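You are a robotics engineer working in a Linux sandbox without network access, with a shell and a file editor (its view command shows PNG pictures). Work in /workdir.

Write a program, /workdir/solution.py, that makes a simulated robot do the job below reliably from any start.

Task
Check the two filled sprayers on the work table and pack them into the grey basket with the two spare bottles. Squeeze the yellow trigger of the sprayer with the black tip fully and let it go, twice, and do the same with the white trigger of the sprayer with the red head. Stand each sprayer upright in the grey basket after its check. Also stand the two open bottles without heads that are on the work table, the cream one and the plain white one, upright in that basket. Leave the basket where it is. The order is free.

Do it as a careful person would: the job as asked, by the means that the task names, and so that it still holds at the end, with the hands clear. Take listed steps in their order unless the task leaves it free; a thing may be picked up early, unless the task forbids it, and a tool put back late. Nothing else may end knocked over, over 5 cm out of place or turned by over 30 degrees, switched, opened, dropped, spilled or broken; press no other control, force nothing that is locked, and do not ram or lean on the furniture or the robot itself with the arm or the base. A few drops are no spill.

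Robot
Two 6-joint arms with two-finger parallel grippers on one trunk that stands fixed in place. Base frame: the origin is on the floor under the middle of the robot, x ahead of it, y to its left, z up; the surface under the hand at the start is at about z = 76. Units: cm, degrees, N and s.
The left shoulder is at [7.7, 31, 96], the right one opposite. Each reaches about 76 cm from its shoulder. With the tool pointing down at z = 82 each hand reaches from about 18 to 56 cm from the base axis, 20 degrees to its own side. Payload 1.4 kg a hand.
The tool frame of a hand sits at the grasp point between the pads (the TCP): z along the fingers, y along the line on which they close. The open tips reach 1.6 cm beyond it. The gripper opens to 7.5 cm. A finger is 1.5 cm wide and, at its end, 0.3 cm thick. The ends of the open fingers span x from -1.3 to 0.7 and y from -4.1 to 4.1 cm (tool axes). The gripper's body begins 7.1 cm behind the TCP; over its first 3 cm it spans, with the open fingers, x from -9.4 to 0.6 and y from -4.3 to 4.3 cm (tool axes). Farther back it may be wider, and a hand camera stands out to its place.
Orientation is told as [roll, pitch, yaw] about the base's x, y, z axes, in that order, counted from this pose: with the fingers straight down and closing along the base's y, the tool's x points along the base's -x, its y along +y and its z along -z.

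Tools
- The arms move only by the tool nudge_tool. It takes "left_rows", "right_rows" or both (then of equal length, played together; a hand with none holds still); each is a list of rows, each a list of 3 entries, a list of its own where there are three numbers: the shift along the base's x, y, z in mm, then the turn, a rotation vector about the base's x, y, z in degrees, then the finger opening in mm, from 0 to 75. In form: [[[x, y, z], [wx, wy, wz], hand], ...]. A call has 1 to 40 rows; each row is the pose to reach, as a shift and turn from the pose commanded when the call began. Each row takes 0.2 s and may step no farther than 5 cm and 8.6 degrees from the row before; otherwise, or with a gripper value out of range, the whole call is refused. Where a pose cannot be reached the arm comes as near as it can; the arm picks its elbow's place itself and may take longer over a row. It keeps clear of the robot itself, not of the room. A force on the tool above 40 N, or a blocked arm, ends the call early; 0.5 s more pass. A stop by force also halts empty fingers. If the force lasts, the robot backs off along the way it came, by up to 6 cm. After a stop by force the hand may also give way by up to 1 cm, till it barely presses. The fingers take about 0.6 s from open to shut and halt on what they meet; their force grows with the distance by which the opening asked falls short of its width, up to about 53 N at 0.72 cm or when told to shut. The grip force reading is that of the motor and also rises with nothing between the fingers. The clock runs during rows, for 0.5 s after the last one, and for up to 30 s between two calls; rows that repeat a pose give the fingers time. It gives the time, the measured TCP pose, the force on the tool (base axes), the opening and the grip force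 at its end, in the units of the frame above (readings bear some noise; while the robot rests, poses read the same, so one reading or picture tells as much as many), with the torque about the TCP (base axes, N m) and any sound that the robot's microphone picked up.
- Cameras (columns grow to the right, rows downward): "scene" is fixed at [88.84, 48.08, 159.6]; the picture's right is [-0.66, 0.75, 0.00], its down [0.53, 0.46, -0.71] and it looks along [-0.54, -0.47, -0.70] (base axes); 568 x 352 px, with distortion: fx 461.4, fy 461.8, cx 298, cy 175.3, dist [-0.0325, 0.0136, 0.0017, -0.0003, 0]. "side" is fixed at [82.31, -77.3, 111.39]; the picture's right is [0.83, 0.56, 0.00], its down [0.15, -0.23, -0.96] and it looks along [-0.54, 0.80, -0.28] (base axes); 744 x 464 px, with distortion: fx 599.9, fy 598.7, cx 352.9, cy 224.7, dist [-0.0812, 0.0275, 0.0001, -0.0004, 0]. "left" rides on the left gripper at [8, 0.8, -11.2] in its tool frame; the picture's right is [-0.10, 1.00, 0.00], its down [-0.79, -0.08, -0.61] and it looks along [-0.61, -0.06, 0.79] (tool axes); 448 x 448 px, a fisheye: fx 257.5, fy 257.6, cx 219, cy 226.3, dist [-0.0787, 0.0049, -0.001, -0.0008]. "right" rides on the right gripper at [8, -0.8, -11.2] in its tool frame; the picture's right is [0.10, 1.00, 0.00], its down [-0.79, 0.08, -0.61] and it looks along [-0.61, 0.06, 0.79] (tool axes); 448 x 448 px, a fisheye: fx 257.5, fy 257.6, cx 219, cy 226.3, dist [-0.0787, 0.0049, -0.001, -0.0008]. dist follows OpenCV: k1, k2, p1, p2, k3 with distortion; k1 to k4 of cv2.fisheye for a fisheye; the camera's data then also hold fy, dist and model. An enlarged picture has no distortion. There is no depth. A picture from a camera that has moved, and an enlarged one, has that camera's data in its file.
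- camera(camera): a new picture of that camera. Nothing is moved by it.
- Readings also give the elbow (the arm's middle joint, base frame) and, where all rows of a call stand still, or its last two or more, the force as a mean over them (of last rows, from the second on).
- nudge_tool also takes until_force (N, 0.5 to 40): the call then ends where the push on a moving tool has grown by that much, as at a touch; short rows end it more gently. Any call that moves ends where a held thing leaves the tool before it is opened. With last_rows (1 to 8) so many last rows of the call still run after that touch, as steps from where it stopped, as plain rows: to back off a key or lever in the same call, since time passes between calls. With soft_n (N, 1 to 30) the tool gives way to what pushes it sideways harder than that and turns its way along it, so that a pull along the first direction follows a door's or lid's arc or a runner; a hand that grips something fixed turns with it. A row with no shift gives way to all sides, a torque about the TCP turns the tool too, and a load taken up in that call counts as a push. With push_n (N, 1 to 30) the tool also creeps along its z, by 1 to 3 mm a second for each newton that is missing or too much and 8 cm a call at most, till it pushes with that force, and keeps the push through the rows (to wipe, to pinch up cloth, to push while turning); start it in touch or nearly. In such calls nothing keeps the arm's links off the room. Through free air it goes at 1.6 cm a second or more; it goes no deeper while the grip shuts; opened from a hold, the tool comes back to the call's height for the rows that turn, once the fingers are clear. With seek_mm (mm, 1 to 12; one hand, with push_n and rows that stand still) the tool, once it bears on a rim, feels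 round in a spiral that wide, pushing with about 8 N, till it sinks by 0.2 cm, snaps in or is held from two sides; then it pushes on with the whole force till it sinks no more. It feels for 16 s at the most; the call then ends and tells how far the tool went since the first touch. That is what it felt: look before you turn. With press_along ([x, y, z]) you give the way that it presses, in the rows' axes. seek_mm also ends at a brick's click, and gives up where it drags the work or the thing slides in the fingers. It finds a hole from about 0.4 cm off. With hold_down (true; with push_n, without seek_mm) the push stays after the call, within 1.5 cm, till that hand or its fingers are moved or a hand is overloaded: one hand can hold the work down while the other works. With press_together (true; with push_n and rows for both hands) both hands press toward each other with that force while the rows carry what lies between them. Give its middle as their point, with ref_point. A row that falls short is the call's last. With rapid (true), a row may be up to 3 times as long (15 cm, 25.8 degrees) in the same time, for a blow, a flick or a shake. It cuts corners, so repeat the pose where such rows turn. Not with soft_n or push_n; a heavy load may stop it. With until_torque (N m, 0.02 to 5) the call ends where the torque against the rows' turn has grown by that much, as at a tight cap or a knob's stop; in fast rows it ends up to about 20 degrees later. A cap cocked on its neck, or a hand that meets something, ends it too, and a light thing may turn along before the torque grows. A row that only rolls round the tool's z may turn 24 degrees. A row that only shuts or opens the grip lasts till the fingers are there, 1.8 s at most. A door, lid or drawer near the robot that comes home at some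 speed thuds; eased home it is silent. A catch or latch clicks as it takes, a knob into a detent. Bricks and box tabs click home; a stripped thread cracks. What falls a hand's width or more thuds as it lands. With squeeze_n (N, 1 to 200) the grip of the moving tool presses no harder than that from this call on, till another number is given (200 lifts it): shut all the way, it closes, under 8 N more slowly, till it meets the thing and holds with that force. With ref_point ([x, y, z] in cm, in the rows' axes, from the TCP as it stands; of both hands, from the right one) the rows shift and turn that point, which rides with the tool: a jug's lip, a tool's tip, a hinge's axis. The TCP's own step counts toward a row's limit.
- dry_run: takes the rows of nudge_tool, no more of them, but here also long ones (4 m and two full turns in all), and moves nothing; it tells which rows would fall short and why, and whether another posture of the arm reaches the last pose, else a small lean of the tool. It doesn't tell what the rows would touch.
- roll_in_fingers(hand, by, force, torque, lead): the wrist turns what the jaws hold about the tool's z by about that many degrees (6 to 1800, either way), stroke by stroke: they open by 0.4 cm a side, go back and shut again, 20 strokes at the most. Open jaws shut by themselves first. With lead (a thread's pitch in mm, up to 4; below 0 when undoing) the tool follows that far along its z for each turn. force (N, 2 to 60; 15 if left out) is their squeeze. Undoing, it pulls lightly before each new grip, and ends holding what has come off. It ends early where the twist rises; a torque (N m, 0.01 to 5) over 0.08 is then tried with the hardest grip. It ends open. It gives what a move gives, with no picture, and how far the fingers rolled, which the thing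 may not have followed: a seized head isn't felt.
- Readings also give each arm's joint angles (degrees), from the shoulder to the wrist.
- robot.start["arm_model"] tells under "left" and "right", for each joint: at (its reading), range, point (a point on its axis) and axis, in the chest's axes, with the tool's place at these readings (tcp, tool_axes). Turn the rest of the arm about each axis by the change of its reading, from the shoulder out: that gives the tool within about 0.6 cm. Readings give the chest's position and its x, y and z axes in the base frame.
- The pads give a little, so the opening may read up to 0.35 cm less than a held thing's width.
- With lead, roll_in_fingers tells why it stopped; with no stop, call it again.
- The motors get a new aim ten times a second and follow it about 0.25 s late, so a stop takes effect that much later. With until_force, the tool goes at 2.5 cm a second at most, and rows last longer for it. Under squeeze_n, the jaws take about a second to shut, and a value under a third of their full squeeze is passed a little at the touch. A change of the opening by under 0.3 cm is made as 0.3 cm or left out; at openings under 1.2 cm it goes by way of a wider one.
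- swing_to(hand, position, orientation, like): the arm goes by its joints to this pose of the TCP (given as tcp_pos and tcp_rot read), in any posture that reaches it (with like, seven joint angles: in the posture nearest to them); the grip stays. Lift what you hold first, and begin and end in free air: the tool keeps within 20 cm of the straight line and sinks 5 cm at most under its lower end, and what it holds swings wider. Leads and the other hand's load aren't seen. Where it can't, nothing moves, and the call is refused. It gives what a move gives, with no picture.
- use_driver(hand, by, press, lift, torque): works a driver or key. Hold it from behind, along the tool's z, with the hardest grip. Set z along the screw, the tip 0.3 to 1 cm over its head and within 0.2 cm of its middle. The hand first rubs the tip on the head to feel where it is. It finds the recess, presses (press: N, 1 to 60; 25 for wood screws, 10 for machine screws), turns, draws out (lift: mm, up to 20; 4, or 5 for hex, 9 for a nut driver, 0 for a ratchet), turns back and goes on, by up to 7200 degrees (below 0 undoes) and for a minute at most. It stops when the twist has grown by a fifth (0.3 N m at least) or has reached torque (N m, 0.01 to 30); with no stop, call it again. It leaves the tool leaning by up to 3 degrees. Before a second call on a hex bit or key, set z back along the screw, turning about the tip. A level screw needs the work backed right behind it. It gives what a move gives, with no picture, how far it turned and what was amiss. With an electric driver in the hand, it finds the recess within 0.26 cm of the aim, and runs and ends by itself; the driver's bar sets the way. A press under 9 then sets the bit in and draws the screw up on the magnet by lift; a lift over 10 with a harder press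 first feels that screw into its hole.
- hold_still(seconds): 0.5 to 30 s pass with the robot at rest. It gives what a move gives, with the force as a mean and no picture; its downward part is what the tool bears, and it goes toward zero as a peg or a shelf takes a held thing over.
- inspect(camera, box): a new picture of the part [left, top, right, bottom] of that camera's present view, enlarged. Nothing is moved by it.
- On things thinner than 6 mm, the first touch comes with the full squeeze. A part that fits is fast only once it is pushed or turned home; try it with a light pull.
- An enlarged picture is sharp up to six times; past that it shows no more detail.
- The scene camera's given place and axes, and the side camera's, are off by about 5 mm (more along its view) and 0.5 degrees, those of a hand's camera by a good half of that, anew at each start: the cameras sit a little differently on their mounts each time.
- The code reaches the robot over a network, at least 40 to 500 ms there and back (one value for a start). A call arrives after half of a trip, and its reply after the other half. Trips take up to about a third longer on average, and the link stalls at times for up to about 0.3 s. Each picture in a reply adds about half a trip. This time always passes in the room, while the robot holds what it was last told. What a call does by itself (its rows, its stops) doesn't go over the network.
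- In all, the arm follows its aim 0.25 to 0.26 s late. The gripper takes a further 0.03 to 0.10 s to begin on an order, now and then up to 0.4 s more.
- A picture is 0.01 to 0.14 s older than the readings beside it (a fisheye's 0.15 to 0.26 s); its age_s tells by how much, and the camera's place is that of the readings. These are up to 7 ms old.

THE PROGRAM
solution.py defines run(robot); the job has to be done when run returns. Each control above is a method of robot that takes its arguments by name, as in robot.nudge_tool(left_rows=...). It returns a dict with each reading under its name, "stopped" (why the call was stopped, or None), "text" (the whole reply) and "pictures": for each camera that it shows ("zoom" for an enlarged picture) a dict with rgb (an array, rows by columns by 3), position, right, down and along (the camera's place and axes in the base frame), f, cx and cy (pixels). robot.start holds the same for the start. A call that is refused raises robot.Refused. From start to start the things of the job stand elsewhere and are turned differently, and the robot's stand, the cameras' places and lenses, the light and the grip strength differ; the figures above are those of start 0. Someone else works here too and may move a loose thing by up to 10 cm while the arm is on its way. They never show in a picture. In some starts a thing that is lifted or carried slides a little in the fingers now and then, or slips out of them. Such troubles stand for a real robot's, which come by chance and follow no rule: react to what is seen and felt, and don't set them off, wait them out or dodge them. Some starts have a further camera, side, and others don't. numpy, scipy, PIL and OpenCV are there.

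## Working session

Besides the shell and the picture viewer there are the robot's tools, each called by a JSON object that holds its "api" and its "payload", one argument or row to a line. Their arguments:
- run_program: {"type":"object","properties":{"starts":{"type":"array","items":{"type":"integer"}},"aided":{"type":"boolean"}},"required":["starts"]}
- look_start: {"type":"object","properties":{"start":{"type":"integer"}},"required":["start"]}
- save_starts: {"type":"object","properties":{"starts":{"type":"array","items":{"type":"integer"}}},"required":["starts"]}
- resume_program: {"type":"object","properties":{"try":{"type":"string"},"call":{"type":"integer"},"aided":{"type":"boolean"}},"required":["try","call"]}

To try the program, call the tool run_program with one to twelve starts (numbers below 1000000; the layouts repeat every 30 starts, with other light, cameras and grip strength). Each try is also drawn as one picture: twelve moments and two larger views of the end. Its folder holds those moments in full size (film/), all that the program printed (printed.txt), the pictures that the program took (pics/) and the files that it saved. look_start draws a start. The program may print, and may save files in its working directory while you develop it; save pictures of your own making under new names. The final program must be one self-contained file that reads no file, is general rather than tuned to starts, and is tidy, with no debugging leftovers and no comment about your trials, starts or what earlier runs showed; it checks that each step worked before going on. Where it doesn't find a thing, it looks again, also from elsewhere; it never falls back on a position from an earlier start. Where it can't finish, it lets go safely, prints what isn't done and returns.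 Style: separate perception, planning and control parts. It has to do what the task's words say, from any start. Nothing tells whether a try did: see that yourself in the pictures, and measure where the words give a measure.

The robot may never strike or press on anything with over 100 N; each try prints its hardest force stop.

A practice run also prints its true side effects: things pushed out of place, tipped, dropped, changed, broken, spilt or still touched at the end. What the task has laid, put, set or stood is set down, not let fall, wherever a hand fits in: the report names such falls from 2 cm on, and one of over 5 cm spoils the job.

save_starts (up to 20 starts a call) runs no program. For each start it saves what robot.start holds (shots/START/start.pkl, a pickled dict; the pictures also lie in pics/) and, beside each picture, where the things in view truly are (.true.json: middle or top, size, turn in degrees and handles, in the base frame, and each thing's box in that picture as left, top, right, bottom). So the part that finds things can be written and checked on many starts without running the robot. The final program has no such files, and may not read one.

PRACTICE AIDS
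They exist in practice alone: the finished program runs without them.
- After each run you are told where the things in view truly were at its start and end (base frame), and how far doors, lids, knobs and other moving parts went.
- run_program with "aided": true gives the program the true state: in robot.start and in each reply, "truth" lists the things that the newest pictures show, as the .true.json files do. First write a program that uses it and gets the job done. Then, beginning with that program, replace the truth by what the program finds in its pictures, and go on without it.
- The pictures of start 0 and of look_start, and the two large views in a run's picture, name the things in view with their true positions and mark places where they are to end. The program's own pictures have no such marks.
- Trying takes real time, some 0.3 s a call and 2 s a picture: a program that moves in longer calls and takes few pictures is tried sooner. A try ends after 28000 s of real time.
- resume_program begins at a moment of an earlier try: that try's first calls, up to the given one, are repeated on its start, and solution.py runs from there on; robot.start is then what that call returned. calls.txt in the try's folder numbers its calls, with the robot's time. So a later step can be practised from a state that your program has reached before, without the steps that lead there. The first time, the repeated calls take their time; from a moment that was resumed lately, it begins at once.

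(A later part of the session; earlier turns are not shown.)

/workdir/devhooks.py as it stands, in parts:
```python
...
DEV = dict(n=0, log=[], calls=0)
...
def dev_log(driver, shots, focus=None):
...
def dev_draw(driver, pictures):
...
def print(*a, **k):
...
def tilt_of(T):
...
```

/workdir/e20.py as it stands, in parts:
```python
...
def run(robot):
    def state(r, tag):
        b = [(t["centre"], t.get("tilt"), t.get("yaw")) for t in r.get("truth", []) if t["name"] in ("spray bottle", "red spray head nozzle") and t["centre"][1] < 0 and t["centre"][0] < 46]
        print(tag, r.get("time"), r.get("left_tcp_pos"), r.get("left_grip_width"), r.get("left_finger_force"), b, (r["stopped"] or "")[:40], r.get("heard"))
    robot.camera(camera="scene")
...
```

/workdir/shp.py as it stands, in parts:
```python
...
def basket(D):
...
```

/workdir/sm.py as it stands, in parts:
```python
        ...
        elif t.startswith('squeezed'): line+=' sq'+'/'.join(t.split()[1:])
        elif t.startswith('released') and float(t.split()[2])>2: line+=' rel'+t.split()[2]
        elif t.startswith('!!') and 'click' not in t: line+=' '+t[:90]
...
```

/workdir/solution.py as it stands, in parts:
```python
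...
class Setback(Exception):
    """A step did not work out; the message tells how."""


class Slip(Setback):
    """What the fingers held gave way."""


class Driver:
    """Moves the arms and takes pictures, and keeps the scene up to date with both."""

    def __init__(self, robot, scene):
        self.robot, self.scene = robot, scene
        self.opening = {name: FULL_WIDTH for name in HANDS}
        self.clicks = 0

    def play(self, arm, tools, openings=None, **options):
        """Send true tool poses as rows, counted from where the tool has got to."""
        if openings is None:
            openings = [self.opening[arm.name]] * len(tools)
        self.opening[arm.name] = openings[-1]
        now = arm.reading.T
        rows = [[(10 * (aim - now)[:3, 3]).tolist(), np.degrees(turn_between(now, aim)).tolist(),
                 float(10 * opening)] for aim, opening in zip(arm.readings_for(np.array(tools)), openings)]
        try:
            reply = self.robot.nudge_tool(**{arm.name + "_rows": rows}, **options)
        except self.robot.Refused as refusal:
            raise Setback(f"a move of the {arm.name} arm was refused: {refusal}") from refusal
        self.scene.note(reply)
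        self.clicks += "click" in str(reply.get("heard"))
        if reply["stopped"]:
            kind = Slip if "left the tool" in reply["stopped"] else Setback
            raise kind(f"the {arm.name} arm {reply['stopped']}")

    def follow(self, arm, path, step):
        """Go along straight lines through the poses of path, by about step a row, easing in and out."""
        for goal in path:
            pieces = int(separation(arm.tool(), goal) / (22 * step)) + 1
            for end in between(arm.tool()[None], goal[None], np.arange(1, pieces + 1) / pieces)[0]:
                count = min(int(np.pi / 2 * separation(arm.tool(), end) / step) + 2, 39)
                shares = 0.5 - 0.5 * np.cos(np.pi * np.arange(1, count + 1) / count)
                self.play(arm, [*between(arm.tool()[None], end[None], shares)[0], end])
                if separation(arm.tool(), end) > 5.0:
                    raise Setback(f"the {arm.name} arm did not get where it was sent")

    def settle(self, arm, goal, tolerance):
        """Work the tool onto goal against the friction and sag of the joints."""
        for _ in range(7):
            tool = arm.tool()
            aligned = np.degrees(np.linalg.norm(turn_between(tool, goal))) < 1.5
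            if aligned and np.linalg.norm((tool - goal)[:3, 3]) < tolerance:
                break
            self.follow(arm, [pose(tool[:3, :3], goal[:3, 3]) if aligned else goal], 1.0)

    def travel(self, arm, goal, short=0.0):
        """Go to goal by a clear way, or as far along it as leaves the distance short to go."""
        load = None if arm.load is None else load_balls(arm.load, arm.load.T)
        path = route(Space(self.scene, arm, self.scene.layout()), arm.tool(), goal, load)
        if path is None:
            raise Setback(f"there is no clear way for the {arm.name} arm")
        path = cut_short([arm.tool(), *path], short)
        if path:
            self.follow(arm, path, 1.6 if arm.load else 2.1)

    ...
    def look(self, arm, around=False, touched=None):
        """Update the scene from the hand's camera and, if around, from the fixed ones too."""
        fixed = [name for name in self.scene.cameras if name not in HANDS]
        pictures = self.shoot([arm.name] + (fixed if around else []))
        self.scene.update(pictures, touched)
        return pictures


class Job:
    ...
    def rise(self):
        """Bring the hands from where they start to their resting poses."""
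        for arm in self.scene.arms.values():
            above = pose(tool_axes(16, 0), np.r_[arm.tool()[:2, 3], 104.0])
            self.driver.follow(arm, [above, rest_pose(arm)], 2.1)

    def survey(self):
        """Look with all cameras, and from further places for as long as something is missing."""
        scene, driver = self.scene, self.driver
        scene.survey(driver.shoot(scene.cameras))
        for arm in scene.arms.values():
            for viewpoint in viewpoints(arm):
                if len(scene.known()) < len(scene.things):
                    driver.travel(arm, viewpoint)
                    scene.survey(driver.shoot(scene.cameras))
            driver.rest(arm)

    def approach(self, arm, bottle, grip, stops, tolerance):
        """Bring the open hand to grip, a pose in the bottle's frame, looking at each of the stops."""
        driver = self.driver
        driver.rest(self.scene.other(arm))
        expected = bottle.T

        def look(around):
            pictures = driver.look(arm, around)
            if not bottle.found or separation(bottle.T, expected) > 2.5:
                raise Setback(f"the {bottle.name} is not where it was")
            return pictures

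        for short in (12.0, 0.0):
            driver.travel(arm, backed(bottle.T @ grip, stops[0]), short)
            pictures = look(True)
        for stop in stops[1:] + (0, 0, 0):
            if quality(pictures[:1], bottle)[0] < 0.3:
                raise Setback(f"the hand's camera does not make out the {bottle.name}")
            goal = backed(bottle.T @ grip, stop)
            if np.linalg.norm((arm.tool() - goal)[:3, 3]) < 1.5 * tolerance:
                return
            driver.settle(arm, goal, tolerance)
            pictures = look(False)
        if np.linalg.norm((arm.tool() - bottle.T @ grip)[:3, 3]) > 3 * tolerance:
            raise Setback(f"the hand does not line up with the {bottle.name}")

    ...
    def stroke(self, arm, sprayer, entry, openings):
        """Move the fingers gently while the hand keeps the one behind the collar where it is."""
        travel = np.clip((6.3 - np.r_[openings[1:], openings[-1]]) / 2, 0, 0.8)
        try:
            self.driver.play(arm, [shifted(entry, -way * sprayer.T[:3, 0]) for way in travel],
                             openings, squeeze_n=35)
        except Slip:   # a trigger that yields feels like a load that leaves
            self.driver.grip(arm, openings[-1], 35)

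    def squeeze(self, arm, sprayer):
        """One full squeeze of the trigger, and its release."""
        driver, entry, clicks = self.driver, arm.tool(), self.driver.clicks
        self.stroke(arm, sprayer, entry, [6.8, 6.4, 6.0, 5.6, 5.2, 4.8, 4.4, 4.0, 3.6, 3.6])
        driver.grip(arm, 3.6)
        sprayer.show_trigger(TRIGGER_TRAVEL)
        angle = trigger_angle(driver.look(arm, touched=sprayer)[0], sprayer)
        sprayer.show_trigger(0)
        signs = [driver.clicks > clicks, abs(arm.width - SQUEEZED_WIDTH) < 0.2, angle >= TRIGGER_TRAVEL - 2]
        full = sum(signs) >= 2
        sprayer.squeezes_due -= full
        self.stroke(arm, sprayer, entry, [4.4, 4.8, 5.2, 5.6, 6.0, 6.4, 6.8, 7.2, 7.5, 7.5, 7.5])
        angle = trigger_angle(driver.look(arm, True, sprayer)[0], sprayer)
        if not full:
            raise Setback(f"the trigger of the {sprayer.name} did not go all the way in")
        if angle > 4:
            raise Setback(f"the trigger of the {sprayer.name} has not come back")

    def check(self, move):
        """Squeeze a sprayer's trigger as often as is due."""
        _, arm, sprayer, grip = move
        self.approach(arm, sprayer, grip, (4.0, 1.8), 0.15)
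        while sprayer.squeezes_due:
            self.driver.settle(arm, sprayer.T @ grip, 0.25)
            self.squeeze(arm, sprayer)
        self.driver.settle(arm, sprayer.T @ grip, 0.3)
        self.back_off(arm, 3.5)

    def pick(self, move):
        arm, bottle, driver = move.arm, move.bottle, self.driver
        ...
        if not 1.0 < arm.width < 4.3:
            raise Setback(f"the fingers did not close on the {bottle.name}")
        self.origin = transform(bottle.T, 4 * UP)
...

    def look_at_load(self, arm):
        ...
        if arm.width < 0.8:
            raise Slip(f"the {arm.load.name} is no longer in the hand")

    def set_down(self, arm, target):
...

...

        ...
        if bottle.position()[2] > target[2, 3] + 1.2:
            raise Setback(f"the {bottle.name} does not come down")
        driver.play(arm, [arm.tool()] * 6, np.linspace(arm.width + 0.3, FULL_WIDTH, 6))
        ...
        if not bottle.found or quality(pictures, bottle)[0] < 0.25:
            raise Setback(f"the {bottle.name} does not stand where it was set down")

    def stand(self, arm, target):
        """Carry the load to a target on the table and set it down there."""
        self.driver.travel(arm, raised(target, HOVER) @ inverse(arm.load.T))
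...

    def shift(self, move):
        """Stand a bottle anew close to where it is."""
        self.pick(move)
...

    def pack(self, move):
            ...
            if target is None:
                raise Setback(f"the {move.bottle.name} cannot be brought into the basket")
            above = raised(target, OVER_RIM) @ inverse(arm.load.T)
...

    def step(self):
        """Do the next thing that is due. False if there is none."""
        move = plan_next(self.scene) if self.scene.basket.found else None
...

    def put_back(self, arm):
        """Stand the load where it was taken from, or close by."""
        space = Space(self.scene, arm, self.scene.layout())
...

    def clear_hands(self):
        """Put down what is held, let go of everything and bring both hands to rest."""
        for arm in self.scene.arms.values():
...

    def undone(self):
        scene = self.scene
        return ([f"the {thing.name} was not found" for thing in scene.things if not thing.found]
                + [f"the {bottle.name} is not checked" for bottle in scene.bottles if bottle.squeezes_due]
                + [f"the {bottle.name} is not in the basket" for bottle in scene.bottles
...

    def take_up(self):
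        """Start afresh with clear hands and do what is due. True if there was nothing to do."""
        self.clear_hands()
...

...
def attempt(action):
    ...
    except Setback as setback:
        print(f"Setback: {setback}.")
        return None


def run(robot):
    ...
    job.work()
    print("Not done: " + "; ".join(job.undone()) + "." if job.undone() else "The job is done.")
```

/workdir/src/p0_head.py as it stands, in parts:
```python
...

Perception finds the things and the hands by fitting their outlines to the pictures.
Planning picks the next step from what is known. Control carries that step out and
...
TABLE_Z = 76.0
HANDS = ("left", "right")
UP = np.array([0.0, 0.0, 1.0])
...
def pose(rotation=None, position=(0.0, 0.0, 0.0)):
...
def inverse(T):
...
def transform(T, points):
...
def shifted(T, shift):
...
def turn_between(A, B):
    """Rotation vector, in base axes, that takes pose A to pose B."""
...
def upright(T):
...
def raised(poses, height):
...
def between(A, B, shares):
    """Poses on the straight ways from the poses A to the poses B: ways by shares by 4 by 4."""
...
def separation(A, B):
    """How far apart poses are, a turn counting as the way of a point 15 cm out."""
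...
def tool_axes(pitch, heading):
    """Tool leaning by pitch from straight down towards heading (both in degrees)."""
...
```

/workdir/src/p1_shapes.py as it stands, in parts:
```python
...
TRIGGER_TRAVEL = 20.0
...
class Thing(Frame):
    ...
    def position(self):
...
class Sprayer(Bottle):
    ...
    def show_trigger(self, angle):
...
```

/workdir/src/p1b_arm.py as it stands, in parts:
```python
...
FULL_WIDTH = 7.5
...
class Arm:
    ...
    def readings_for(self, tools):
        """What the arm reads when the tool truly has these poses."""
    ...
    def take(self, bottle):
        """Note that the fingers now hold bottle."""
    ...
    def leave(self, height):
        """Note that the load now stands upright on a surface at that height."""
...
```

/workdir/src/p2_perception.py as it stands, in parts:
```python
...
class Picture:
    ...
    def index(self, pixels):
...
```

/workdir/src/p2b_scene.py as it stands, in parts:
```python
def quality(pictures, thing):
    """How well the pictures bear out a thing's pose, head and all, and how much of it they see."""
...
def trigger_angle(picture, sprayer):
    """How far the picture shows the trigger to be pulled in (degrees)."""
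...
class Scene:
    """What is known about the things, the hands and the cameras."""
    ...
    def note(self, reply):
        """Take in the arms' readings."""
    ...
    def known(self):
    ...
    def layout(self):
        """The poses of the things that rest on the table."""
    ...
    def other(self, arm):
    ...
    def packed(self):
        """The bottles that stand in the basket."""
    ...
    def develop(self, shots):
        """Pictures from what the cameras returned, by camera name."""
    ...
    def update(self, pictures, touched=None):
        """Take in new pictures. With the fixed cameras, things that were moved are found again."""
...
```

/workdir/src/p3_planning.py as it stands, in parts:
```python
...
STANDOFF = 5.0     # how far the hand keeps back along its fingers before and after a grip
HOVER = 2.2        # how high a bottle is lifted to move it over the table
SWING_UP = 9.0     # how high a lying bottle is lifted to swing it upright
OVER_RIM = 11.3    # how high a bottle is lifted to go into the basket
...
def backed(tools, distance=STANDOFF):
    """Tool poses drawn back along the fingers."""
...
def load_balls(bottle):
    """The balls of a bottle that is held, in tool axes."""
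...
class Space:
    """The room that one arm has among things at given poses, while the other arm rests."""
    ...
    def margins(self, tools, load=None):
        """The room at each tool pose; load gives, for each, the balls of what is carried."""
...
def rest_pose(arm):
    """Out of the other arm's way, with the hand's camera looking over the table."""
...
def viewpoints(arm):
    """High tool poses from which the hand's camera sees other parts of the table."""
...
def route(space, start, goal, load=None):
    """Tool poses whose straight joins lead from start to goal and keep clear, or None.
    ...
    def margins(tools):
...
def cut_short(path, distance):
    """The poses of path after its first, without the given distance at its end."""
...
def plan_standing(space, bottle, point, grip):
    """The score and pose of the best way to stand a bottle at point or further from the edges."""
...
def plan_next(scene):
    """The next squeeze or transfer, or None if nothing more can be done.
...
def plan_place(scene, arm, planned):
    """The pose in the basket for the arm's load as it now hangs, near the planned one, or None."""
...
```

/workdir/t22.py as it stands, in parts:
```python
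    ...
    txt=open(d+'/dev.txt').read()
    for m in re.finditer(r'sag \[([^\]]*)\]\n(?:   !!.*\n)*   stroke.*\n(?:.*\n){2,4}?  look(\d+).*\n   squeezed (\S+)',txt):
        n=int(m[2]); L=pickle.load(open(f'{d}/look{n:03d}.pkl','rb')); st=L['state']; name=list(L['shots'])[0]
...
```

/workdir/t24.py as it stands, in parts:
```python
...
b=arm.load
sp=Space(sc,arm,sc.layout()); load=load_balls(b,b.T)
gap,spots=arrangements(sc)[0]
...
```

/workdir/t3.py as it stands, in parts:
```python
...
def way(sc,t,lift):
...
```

```bash
cd /workdir && cat > src/p4_control.py <<'E'


# ---------------------------------------------------------------------------
# Control
# ---------------------------------------------------------------------------

ROUNDS = 10            # how often the work is taken up anew
STEPS = 12             # the most steps in a round
SQUEEZED_WIDTH = 4.7   # across the collar and a trigger that is fully in
EMPTY_WIDTH = 0.8      # fingers that are closer than this hold nothing
PULL = [6.8, 6.4, 6.0, 5.6, 5.2, 4.8, 4.4, 4.0, 3.6, 3.6]   # the openings of a squeeze
LET_GO = [4.4, 4.8, 5.2, 5.6, 6.0, 6.4, 6.8, 7.2, 7.5, 7.5, 7.5]


class Setback(Exception):
    """A step did not work out; the message tells how."""


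class Slip(Setback):
    """What the fingers held gave way."""


class Driver:
    """Moves the arms and takes pictures, and keeps the scene up to date with both."""

    def __init__(self, robot, scene):
        self.robot, self.scene = robot, scene
        self.opening = {name: FULL_WIDTH for name in HANDS}
        self.clicks = 0

    def play(self, arm, tools, openings=None, **options):
        """Send true tool poses as rows, counted from where the tool has got to."""
        if openings is None:
            openings = [self.opening[arm.name]] * len(tools)
        self.opening[arm.name] = openings[-1]
        now = arm.reading.T
        rows = [[(10 * (aim - now)[:3, 3]).tolist(), np.degrees(turn_between(now, aim)).tolist(),
                 float(10 * opening)]
                for aim, opening in zip(arm.readings_for(np.array(tools)), openings)]
        try:
            reply = self.robot.nudge_tool(**{arm.name + "_rows": rows}, **options)
        except self.robot.Refused as refusal:
            raise Setback(f"a move of the {arm.name} arm was refused: {refusal}") from refusal
        self.scene.note(reply)
        self.clicks += "click" in str(reply.get("heard"))
        DEV["calls"] += 1; arm.sag = getattr(arm, "sag", 0) + (now[:3, 3] + np.array(rows[-1][0]) / 10 - arm.reading.T[:3, 3])  # DEV
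        self.last = reply  # DEV
        odd = [k + ": " + str(v) for k, v in reply.items() if "reach" in k or "sound" in k or "heard" in k]  # DEV
        if odd: print("   !!", odd)  # DEV
        if reply["stopped"]:
            kind = Slip if "left the tool" in reply["stopped"] else Setback
            raise kind(f"the {arm.name} arm {reply['stopped']}")

    def follow(self, arm, path, step):
        """Go straight through the poses of path, by about step a row, easing in and out."""
        for goal in path:
            pieces = int(separation(arm.tool(), goal) / (22 * step)) + 1
            for end in between(arm.tool()[None], goal[None], np.arange(1, pieces + 1) / pieces)[0]:
                count = min(int(np.pi / 2 * separation(arm.tool(), end) / step) + 2, 39)
                shares = 0.5 - 0.5 * np.cos(np.pi * np.arange(1, count + 1) / count)
                self.play(arm, [*between(arm.tool()[None], end[None], shares)[0], end])
                if separation(arm.tool(), end) > 5.0:
                    raise Setback(f"the {arm.name} arm did not get where it was sent")

    def settle(self, arm, goal, tolerance):
        """Work the tool onto goal against the friction and sag of the joints."""
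        trace = []  # DEV
        for _ in range(7):
            tool = arm.tool()
            aligned = np.degrees(np.linalg.norm(turn_between(tool, goal))) < 1.5
            trace.append(f"{np.linalg.norm((tool - goal)[:3, 3]):.2f}" + "r" * (not aligned))  # DEV
            if aligned and np.linalg.norm((tool - goal)[:3, 3]) < tolerance:
                break
            self.follow(arm, [pose(tool[:3, :3], goal[:3, 3]) if aligned else goal], 1.0)
        print("   settle", *trace, "sag", np.round(arm.sag, 1))  # DEV

    def travel(self, arm, goal, short=0.0):
        """Go to goal by a clear way, or as far along it as leaves the distance short to go."""
        load = None if arm.load is None else load_balls(arm.load)
        path = route(Space(self.scene, arm, self.scene.layout()), arm.tool(), goal, load)
        if path is None:
            raise Setback(f"there is no clear way for the {arm.name} arm")
        self.follow(arm, cut_short([arm.tool(), *path], short), 1.6 if arm.load else 2.1)

    def rest(self, arm):
        if separation(arm.tool(), rest_pose(arm)) > 3.0:
            self.travel(arm, rest_pose(arm))

    def back_off(self, arm, distance=STANDOFF, rise=0.0):
        self.follow(arm, [raised(backed(arm.tool(), distance), rise)], 1.0)

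    def grip(self, arm, opening, force=200):
        self.play(arm, [arm.tool()] * 4, [opening] * 4, squeeze_n=force)

    def shoot(self, names):
        """New pictures from the named cameras."""
        shots = {name: self.robot.camera(camera=name)["pictures"][name] for name in names}
        dev_log(self, shots)  # DEV
        return self.scene.develop(shots)

    def look(self, arm, around=False, touched=None):
        """Update the scene from the hand's camera and, if around, from the fixed ones too."""
        fixed = [name for name in self.scene.cameras if name not in HANDS]
        pictures = self.shoot([arm.name] + (fixed if around else []))
        self.scene.update(pictures, touched)
        dev_draw(self, pictures)  # DEV
        return pictures


class Job:
    """The steps of the job. Each one raises a Setback if it does not work out."""

    def __init__(self, robot):
        self.scene = Scene(robot.start)
        self.driver = Driver(robot, self.scene)
        self.origin = None   # where the bottle that was last picked up stood

    def rise(self):
        """Bring the hands from where they start to their resting poses."""
        for arm in self.scene.arms.values():
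            above = pose(tool_axes(16, 0), np.r_[arm.tool()[:2, 3], 104.0])
            self.driver.follow(arm, [above, rest_pose(arm)], 2.1)

    def survey(self):
        """Look with all cameras, and from further places for as long as something is missing."""
        scene, driver = self.scene, self.driver
        scene.survey(driver.shoot(scene.cameras))
        for arm in scene.arms.values():
            for viewpoint in viewpoints(arm):
                if len(scene.known()) < len(scene.things):
                    print("LOOK elsewhere", arm.name)  # DEV
                    driver.travel(arm, viewpoint)
                    scene.survey(driver.shoot(scene.cameras))
            driver.rest(arm)

    def approach(self, arm, bottle, grip, stops, tolerance):
        """Bring the open hand to grip, a pose in the bottle's frame.

        It looks on the way, and again at each of stops, which are distances short of the grip.
        """
        driver = self.driver
        driver.rest(self.scene.other(arm))
        expected = bottle.T
        driver.focus = self.scene.things.index(bottle)  # DEV

        def look(around):
            pictures = driver.look(arm, around)
            if not bottle.found or separation(bottle.T, expected) > 2.5:
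                raise Setback(f"the {bottle.name} is not where it was")
            return pictures

        for short in (12.0, 0.0):
            driver.travel(arm, backed(bottle.T @ grip, stops[0]), short)
            pictures = look(around=True)
        for stop in stops[1:] + (0, 0, 0):
            if quality(pictures[:1], bottle)[0] < 0.3:
                raise Setback(f"the hand's camera does not make out the {bottle.name}")
            goal = backed(bottle.T @ grip, stop)
            if np.linalg.norm((arm.tool() - goal)[:3, 3]) < 1.5 * tolerance:
                return
            driver.settle(arm, goal, tolerance)
            pictures = look(around=False)
        if np.linalg.norm((arm.tool() - bottle.T @ grip)[:3, 3]) > 3 * tolerance:
            raise Setback(f"the hand does not line up with the {bottle.name}")

    def stroke(self, arm, sprayer, entry, openings):
        """Move the fingers gently while the hand keeps the one behind the collar where it is."""
        travel = np.clip((6.3 - np.r_[openings[1:], openings[-1]]) / 2, 0, 0.8)
        try:
            self.driver.play(arm, [shifted(entry, -way * sprayer.T[:3, 0]) for way in travel],
                             openings, squeeze_n=35)
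        except Slip:   # a trigger that yields feels like a load that leaves
            self.driver.grip(arm, openings[-1], 35)

    def squeeze(self, arm, sprayer):
        """One squeeze of the trigger and its release, judged by sound, feel and sight."""
        driver, entry, clicks = self.driver, arm.tool(), self.driver.clicks
        self.stroke(arm, sprayer, entry, PULL)
        print("   stroke", arm.width, driver.last[arm.name + "_finger_force"])  # DEV
        driver.grip(arm, PULL[-1])
        sprayer.show_trigger(TRIGGER_TRAVEL)
        angle = trigger_angle(driver.look(arm, touched=sprayer)[0], sprayer)
        sprayer.show_trigger(0)
        print("   squeezed", arm.width, angle, driver.last[arm.name + "_finger_force"], driver.clicks - clicks)  # DEV
        full = sum([driver.clicks > clicks, abs(arm.width - SQUEEZED_WIDTH) < 0.2,
                    angle >= TRIGGER_TRAVEL - 2]) >= 2
        if full:
            sprayer.squeezes_due -= 1
        self.stroke(arm, sprayer, entry, LET_GO)
        angle = trigger_angle(driver.look(arm, around=True, touched=sprayer)[0], sprayer)
        print("   released", arm.width, angle)  # DEV
        if not full:
            raise Setback(f"the trigger of the {sprayer.name} did not go all the way in")
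        if angle > 4:
            raise Setback(f"the trigger of the {sprayer.name} has not come back")

    def check(self, move):
        """Squeeze a sprayer's trigger as often as is due."""
        _, arm, sprayer, grip = move
        print("CHECK", sprayer.name, arm.name, round(move.score, 1))  # DEV
        self.approach(arm, sprayer, grip, (4.0, 1.8), 0.15)
        while sprayer.squeezes_due:
            self.driver.settle(arm, sprayer.T @ grip, 0.25)
            self.squeeze(arm, sprayer)
        self.driver.settle(arm, sprayer.T @ grip, 0.3)
        self.driver.back_off(arm, 3.5)

    def pick(self, move):
        """Grip a bottle and lift it just clear of the table."""
        arm, bottle, driver = move.arm, move.bottle, self.driver
        print("PICK", bottle.name, arm.name, round(move.score, 1), "pitch", round(tilt_of(move.grip)), np.round(move.grip[:3, 3], 1))  # DEV
        bottle.T = move.start
        self.approach(arm, bottle, move.grip, (STANDOFF,), 0.3)
        driver.grip(arm, 0.0, 45 if bottle.has_head else 20)
        print("   gripped", arm.width, driver.last[arm.name + "_finger_force"])  # DEV
        if not EMPTY_WIDTH < arm.width < 4.3:
            raise Setback(f"the fingers did not close on the {bottle.name}")
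        self.origin = transform(bottle.T, 4 * UP)
        hover = raised(arm.tool(), HOVER if upright(bottle.T) else SWING_UP)
        arm.take(bottle)
        driver.follow(arm, [hover], 0.6)
        driver.settle(arm, hover, 0.7)
        self.look_at_load(arm)

    def look_at_load(self, arm):
        """See how the load hangs now, and that it is still there."""
        pictures = self.driver.look(arm, True)  # DEV
        self.driver.look(arm, around=True)  # FINAL
        print("   load", arm.width, np.round(inverse(arm.load.T)[:3, 3], 2), round(tilt_of(arm.load.T)), "z", round(arm.load.position()[2], 2), "q", np.round(quality(pictures[:1], arm.load), 2))  # DEV
        if arm.width < EMPTY_WIDTH:
            raise Slip(f"the {arm.load.name} is no longer in the hand")

    def set_down(self, arm, target):
        """Lower the load onto target till it sinks no more, let go of it and see that it stands."""
        driver, bottle = self.driver, arm.load

        def tool_for(height):
            return raised(target, height) @ inverse(bottle.T)

        def height():
            return bottle.position()[2] - target[2, 3]

        driver.follow(arm, [tool_for(1.0)], 1.2)
        driver.settle(arm, tool_for(1.0), 0.3)
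        for _ in range(6):
            before = height()
            driver.follow(arm, [tool_for(min(before, 0.4) - 0.8)], 0.5)
            print("   lower", round(before, 2), "->", round(height(), 2), np.round(arm.sag, 1))  # DEV
            if before < 0.5 and height() > before - 0.2:
                break
        self.look_at_load(arm)
        if height() > 1.2:
            raise Setback(f"the {bottle.name} does not come down")
        driver.play(arm, [arm.tool()] * 6, np.linspace(arm.width + 0.3, FULL_WIDTH, 6))
        arm.leave(target[2, 3])
        driver.back_off(arm, rise=1.0)
        pictures = driver.look(arm, around=True, touched=bottle)
        if not bottle.found or quality(pictures, bottle)[0] < 0.25:
            raise Setback(f"the {bottle.name} does not stand where it was set down")

    def stand(self, arm, target):
        """Carry the load to a target on the table and set it down there."""
        self.driver.travel(arm, raised(target, HOVER) @ inverse(arm.load.T))
        self.look_at_load(arm)
        self.set_down(arm, target)

    def shift(self, move):
        """Stand a bottle anew close to where it is."""
        self.pick(move)
        self.stand(move.arm, move.target)

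    def pack(self, move):
        """Stand a bottle in the basket. Its place is planned anew after each look."""
        arm, scene = move.arm, self.scene
        self.pick(move)
        target = move.target
        for _ in range(4):
            target = plan_place(scene, arm, target)
            if target is None:
                raise Setback(f"the {move.bottle.name} cannot be brought into the basket")
            above = raised(target, OVER_RIM) @ inverse(arm.load.T)
            if separation(arm.tool(), above) < 2.5:
                break
            self.driver.travel(arm, above)
            self.look_at_load(arm)
        print("PLACE", np.round(transform(inverse(scene.basket.T), target[:3, 3]), 1))  # DEV
        self.driver.settle(arm, above, 0.3)
        self.set_down(arm, target)

    def step(self):
        """Do the next thing that is due. False if there is none."""
        move = plan_next(self.scene) if self.scene.basket.found else None
        if move is None:
            return False
        if isinstance(move, Squeeze):
            self.check(move)
        elif move.packs:
            self.pack(move)
        else:
            self.shift(move)
        return True

    def put_back(self, arm):
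        """Stand the load where it was taken from, or close by."""
        space = Space(self.scene, arm, self.scene.layout())
        self.stand(arm, plan_standing(space, arm.load, self.origin, inverse(arm.load.T))[1])

    def clear_hands(self):
        """Put down what is held, let go of everything and bring both hands to rest."""
        driver = self.driver
        for arm in self.scene.arms.values():
            if arm.load is not None:
                driver.play(arm, [arm.tool()] * 3)
                if arm.width < EMPTY_WIDTH:
                    arm.leave(TABLE_Z)
                else:
                    self.put_back(arm)
            if arm.width < FULL_WIDTH - 0.3:
                driver.grip(arm, FULL_WIDTH)
            if Space(self.scene, arm, self.scene.layout()).margins(arm.tool()[None])[0] < 0.5:
                driver.back_off(arm)
            driver.rest(arm)

    def take_up(self):
        """Start afresh with clear hands and do what is due. True if there was nothing to do."""
        self.clear_hands()
        self.survey()
        steps = 0
        while steps < STEPS and self.step():
            steps += 1
        return steps == 0

    def work(self):
        """Go on until a fresh look with the hands at rest finds nothing more to do."""
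        attempt(self.rise)
        if not any(attempt(self.take_up) for _ in range(ROUNDS)):
            attempt(self.clear_hands)

    def undone(self):
        scene = self.scene
        unchecked = [bottle for bottle in scene.bottles if bottle.squeezes_due]
        unpacked = [bottle for bottle in scene.bottles if bottle not in scene.packed()]
        return ([f"the {thing.name} was not found" for thing in scene.things if not thing.found]
                + [f"the {bottle.name} is not checked" for bottle in unchecked]
                + [f"the {bottle.name} does not stand in the basket" for bottle in unpacked])


def attempt(action):
    """The result of action, or None if it met a setback or a reckoning had no result."""
    try:
        return action()
    except (Setback, ValueError, IndexError) as setback:
        if not isinstance(setback, Setback): import traceback; print("Setback ERROR", traceback.format_exc())  # DEV
        print(f"Setback: {setback}.")
        return None


def run(robot):
    job = Job(robot)
    dev_start(job)  # DEV
    job.work()
    undone = job.undone()
    print(f"Not done: {'; '.join(undone)}." if undone else "The job is done.")
E
cat > build.sh <<'E'
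#!/bin/bash
# build.sh [dev [extra.py]] : concatenates the parts into solution.py
cd /workdir
P="src/p0_head.py src/p1_shapes.py src/p1b_arm.py src/p2_perception.py src/p2b_scene.py src/p3_planning.py src/p4_control.py"
if [ "$1" = dev ]; then cat $P devhooks.py $2 | grep -v '# FINAL$' > solution.py; else cat $P | grep -v '# DEV$' | sed 's/  # FINAL$//' > solution.py; fi
python3 -m py_compile solution.py && wc -l solution.py
E
cat >> devhooks.py <<'E'
class DevRobot:
    def __init__(self, robot, driver): self._r, self._d = robot, driver
    def __getattr__(self, k): return getattr(self._r, k)
    def camera(self, **k):
        reply = self._r.camera(**k); self._d.truth = reply.get("truth"); DEV["calls"] += 1
        return reply
def dev_start(job):
    job.driver.robot = DevRobot(job.driver.robot, job.driver)
E
grep -n "load_balls\|back_off" *.py | grep -v solution.py
sed -i 's/load_balls(b,b.T)/load_balls(b)/' t23.py t24.py; grep -n "load_balls" t3.py
./build.sh; awk 'length>100{print FNR": "length": "$0}' solution.py; grep -n "DEV\|FINAL\|dev_" solution.py
python3 - <<'E'
import ast,re
s=open('/workdir/solution.py').read(); t=ast.parse(s)
names=set()
for n in ast.walk(t):
    if isinstance(n,(ast.FunctionDef,ast.ClassDef)): names.add(n.name)
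    if isinstance(n,ast.Name) and isinstance(n.ctx,ast.Store): names.add(n.id)
    if isinstance(n,ast.Attribute) and isinstance(n.ctx,ast.Store): names.add(n.attr)
loads={n.id for n in ast.walk(t) if isinstance(n,ast.Name) and isinstance(n.ctx,ast.Load)}|{n.attr for n in ast.walk(t) if isinstance(n,ast.Attribute) and isinstance(n.ctx,ast.Load)}
print('unused',names-loads)
for f in ast.walk(t):
    if isinstance(f,ast.FunctionDef):
        st={n.id for n in ast.walk(f) if isinstance(n,ast.Name) and isinstance(n.ctx,ast.Store)}|{a.arg for a in f.args.args}
        ld={n.id for n in ast.walk(f) if isinstance(n,ast.Name) and isinstance(n.ctx,ast.Load)}
        u=st-ld-{'_','self'}
        if u: print(f.name,u)
print([m.start() for m in re.finditer(r'\n\n\n\n',s)])
E
```

```text
t10.py:5:arm=sc.arms['left']; sp=Space(sc,arm,sc.layout()); load=load_balls(arm.load,arm.load.T)
t23.py:4:sp=Space(sc,arm,sc.layout()); load=load_balls(b,b.T)
t24.py:13:sp=Space(sc,arm,sc.layout()); load=load_balls(b,b.T)
t3.py:17:    sp=Space(sc,t.arm,sc.layout(),t.bottle); load=load_balls(t.bottle,inverse(t.grip)); a=raised(t.start,HOVER)@t.grip
17:    sp=Space(sc,t.arm,sc.layout(),t.bottle); load=load_balls(t.bottle,inverse(t.grip)); a=raised(t.start,HOVER)@t.grip
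1991 solution.py
unused {'run', '_'}
[]
```

```bash
cd /workdir && sed -i 's/load=load_balls(t.bottle,inverse(t.grip))/load=carried(inverse(t.grip)[None],np.vstack([BODY_BALLS,upper_balls(t.bottle)]))[0]/' t3.py && cat ts.py && export OMP_NUM_THREADS=1 && time timeout 560 python3 t20.py 0 30 0 | cut -c1-200
```

```text
# survey test: ts.py DIR... (run dirs with look001.pkl, or shots dirs)
from dev import *
import io,contextlib,os,json,multiprocessing as mp
cv2.setNumThreads(1)
def one(d):
    s=pickle.load(open(f'{d}/start.pkl','rb'))
    if os.path.exists(f'{d}/look001.pkl'):
        sc,L=restore(d,1); shots,tr=L['shots'],L['truth']
        if not tr: return d+' no truth'
        tr=tr+s.get('truth',[])
    else:
        sc=Scene(s); shots=s['pictures']; tr=[]
        for f in glob.glob(d+'/pics/*.true.json'):
            j=json.load(open(f)); tr+=j['things'] if isinstance(j,dict) else j
    if os.environ.get('NOSIDE'): shots={k:v for k,v in shots.items() if k!='side'}; sc.cameras.pop('side')
    f=io.StringIO(); t0=time.time()
    with contextlib.redirect_stdout(f): sc.survey(sc.develop(shots))
    B,K=true_poses(tr); bad=[]
    K=K or [dict(t,centre=t['top']) for t in tr if t['name']=='grey basket']
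    for t in sc.things:
        if not t.found: bad.append('MISSING '+t.name); continue
        p=t.position(); b=min(K if t is sc.basket else B,key=lambda b:np.hypot(*(p[:2]-b['centre'][:2])))
        e=np.hypot(*(p[:2]-b['centre'][:2]))
        if e>1.2: bad.append(f'{t.name} e{e:.1f}')
        if t.has_head:
            a=(np.degrees(heading_of(t.world()))-b['yaw'])%360-180
            if abs(a)>10 or p[0]>45: bad.append(f'{t.name} a{a:.0f} x{p[0]:.0f}')
    det=['/'.join(l.split()[-2:-1]) for l in f.getvalue().splitlines() if 'detect' in l]
    return f"{d} {len(shots)}cams {time.time()-t0:.0f}s {' '.join(det)} {'BAD '+'; '.join(bad) if bad else ''}"
if __name__=='__main__':
    with mp.Pool(int(os.environ.get('NP',os.cpu_count()))) as p:
        for r in p.imap(one,sys.argv[1:]): print(r,flush=True)
0 ok   sq1.7 sq1.7 rb p55 1.7[2 2.7] lSt p75 1.4[3 2.1] lb p45 1.8[3 3.0] rSt p55 1.6[2 2.9]
1 ok   sq1.7 sq1.7 lb p45 1.8[2 2.7] lSt p55 1.6[3 1.6] rb p35 1.9[2 3.1] lSt p20 1.5[2 2.0]
2 ok   (turn lSt p20 1.5[1 3.6] 90 +6) sq1.7 (turn rSn p40 1.5[1 2.5] -105 +3) sq1.8 rb p35 1.8[2 2.7] rSn p40 1.6[2 2.4] lSt p20 1.5[4 1.7] lb p35 1.9[3 1.3]
3 ok   sq1.8 sq1.8 lb p55 1.7[3 2.4] lSt p65 1.5[2 2.0] rb p35 1.9[2 2.8] rSt p65 1.5[2 2.9]
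4 ok   (turn rSt p10 1.4[1 3.5] -60 +0) sq1.8 (turn lSt p5 1.4[1 3.6] 90 +6) sq1.8 rSt p45 1.7[2 3.1] lb p35 1.8[2 2.7] rb p35 1.9[2 2.6] rSt p65 1.5[2 2.3]
5 ok   (turn rSt p25 1.5[1 3.7] -60 +0) sq1.7 (turn lSn p40 1.5[1 4.8] 106 +3) sq1.8 lb p35 1.9[2 2.5] rSt p40 1.8[2 2.8] rb p35 2.0[3 2.4] lSn p40 1.6[3 3.0]
6 ok   (turn rSt p10 1.4[1 3.6] -75 +3) sq1.7 (turn lSt p5 1.4[1 3.6] 90 +6) sq1.8 lSt p65 1.6[2 3.1] lb p35 1.8[2 2.4] rb p35 1.9[2 2.7] rSt p65 1.5[2 2.3]
7 ok   sq1.7 sq1.7 rb p35 1.7[2 2.2] rSt p60 1.6[2 2.7] lb p45 1.8[2 2.8] rSt p25 1.5[3 2.8]
8 ok   sq1.8 sq1.8 rb p25 1.8[2 2.8] rSt p65 1.5[2 2.9] lb p35 1.9[2 2.9] lSt p65 1.5[3 1.5]
9 ok   (turn rSt p25 1.5[1 2.7] -75 +3) sq1.8 (turn lSn p40 1.5[1 4.4] 105 +3) sq1.8 rSt p40 1.7[2 2.7] lb p35 1.9[2 2.6] rb p35 2.0[2 2.9] lSn p40 1.6[2 2.6]
10 ok   (turn rSt p25 1.5[1 3.7] -75 +3) sq1.8 (turn lSn p40 1.5[1 4.4] 105 +3) sq1.8 rSt p50 1.7[2 3.0] rb p35 1.9[2 2.8] lb p35 1.8[2 2.9] lSn p40 1.6[2 2.7]
11 ok   sq1.8 sq1.8 lb p45 1.8[3 2.6] lSt p65 1.5[2 2.4] rb p35 1.9[3 3.2] rSt p65 1.5[2 2.8]
12 ok   sq2.0 sq2.0 rb p55 1.7[2 2.1] rSt p75 1.4[2 2.9] lb p45 1.8[3 2.5] (turn lSt p75 1.2[1 3.0] -75 +0) lSt p70 1.5[2 2.5]
13 ok   sq2.0 sq2.0 lb p55 1.7[2 2.4] rb p45 1.8[3 2.0] rSt p75 1.4[2 2.6] (turn lSt p70 1.0[1 1.5] -75 +0) rSt p35 1.6[2 2.7]
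14 ok   sq1.8 sq1.8 rb p65 1.6[2 2.4] lb p55 1.7[2 2.9] lSt p65 1.5[2 2.5] rSt p65 1.5[2 2.8]
15 ok   sq1.7 sq1.7 lSt p55 1.6[2 2.0] lb p45 1.8[3 2.4] rb p35 1.9[3 2.5] rSt p75 1.4[2 2.1]
16 ok   sq1.7 sq1.7 lb p55 1.7[3 2.0] rSt p75 1.4[2 2.1] lb p35 1.8[2 2.7] lSt p55 1.6[2 2.9]
17 ok   sq1.8 sq1.8 rb p35 1.8[2 2.2] lb p35 1.8[2 2.8] lSt p65 1.5[2 2.9] rSt p65 1.5[2 2.8]
18 ok   sq1.8 sq1.8 lb p45 1.7[2 2.4] rb p55 1.7[2 3.1] lSt p65 1.5[2 2.9] rSt p65 1.5[4 2.5]
19 ok   (turn rSt p10 1.4[1 3.6] -75 +3) sq1.7 (turn lSt p5 1.4[1 3.6] 90 +6) sq1.8 lb p45 1.7[2 2.6] lSt p70 1.6[3 2.5] rb p35 1.9[2 2.6] rSt p65 1.5[2 2.3]
20 ok   sq1.8 sq1.8 rSt p65 1.5[2 2.9] lSt p65 1.5[2 1.9] rb p35 1.9[2 2.8] lb p35 1.9[2 2.8]
21 ok   sq2.0 sq1.9 lSt p75 1.5[2 1.9] lb p45 1.7[2 2.8] (turn lSt p10 1.1[1 2.9] 75 +0) rb p65 1.4[2 1.8] lSt p45 1.7[2 2.8]
22 ok   (turn lSt p20 1.5[1 3.0] 90 +6) sq1.7 (turn rSn p40 1.5[1 4.4] -105 +3) sq1.8 lb p45 1.8[2 2.8] rSn p40 1.6[3 2.3] rb p45 1.9[2 1.0] lSt p20 1.5[3 2.0]
23 ok   sq1.8 sq1.8 rb p45 1.8[2 3.1] lb p45 1.8[2 2.0] lSt p65 1.5[2 2.9] rSt p65 1.5[2 2.1]
24 ok   sq2.0 sq2.0 lb p35 1.7[3 2.5] (turn lSt p70 1.0[1 1.5] -60 +0) rSt p40 1.7[2 2.3] rb p45 1.8[3 2.7] (turn rSt p70 1.0[1 1.5] 60 +0) lSt p45 1.7[4 2.3]
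25 ok   (turn rSt p10 1.4[1 3.6] -75 +3) sq1.7 (turn lSt p5 1.4[1 3.6] 90 +6) sq1.8 lb p25 1.8[2 2.8] rSt p35 1.6[2 2.6] rb p35 1.9[2 2.8] rSt p65 1.5[2 2.3]
26 ok   sq1.8 sq1.8 lb p65 1.6[2 3.0] rb p35 1.8[2 2.6] lSt p65 1.5[2 2.4] rSt p65 1.5[2 2.9]
27 ok   sq1.7 sq1.7 lb p45 1.8[2 2.1] rb p35 1.8[2 2.9] rSt p55 1.6[2 2.9] rSt p20 1.5[2 2.3]
28 ok   (turn rSt p10 1.4[1 3.3] -75 +3) sq1.7 (turn lSt p5 1.4[1 3.6] 90 +6) sq1.8 lb p35 1.8[2 2.3] rSt p35 1.6[3 2.7] rb p35 2.0[2 2.8] rSt p65 1.5[3 2.3]
29 ok   (turn rSt p10 1.4[1 3.6] -75 +3) sq1.7 (turn lSt p5 1.4[1 3.6] 90 +6) sq1.8 lSt p60 1.6[2 2.4] rb p35 1.9[2 2.1] rSt p65 1.5[4 2.3] lb p35 1.9[2 3.6]
real	2m55.289s
user	2m51.467s
sys	0m3.735s
```

```bash
cd /workdir && ./build.sh dev && python3 -c "print([ (s,s%30) for s in (51004,51010,51012,51013,51022,51024,51028,51002,51021,51006)])"
```

```text
2072 solution.py
[(51004, 4), (51010, 10), (51012, 12), (51013, 13), (51022, 22), (51024, 24), (51028, 28), (51002, 2), (51021, 21), (51006, 6)]
```

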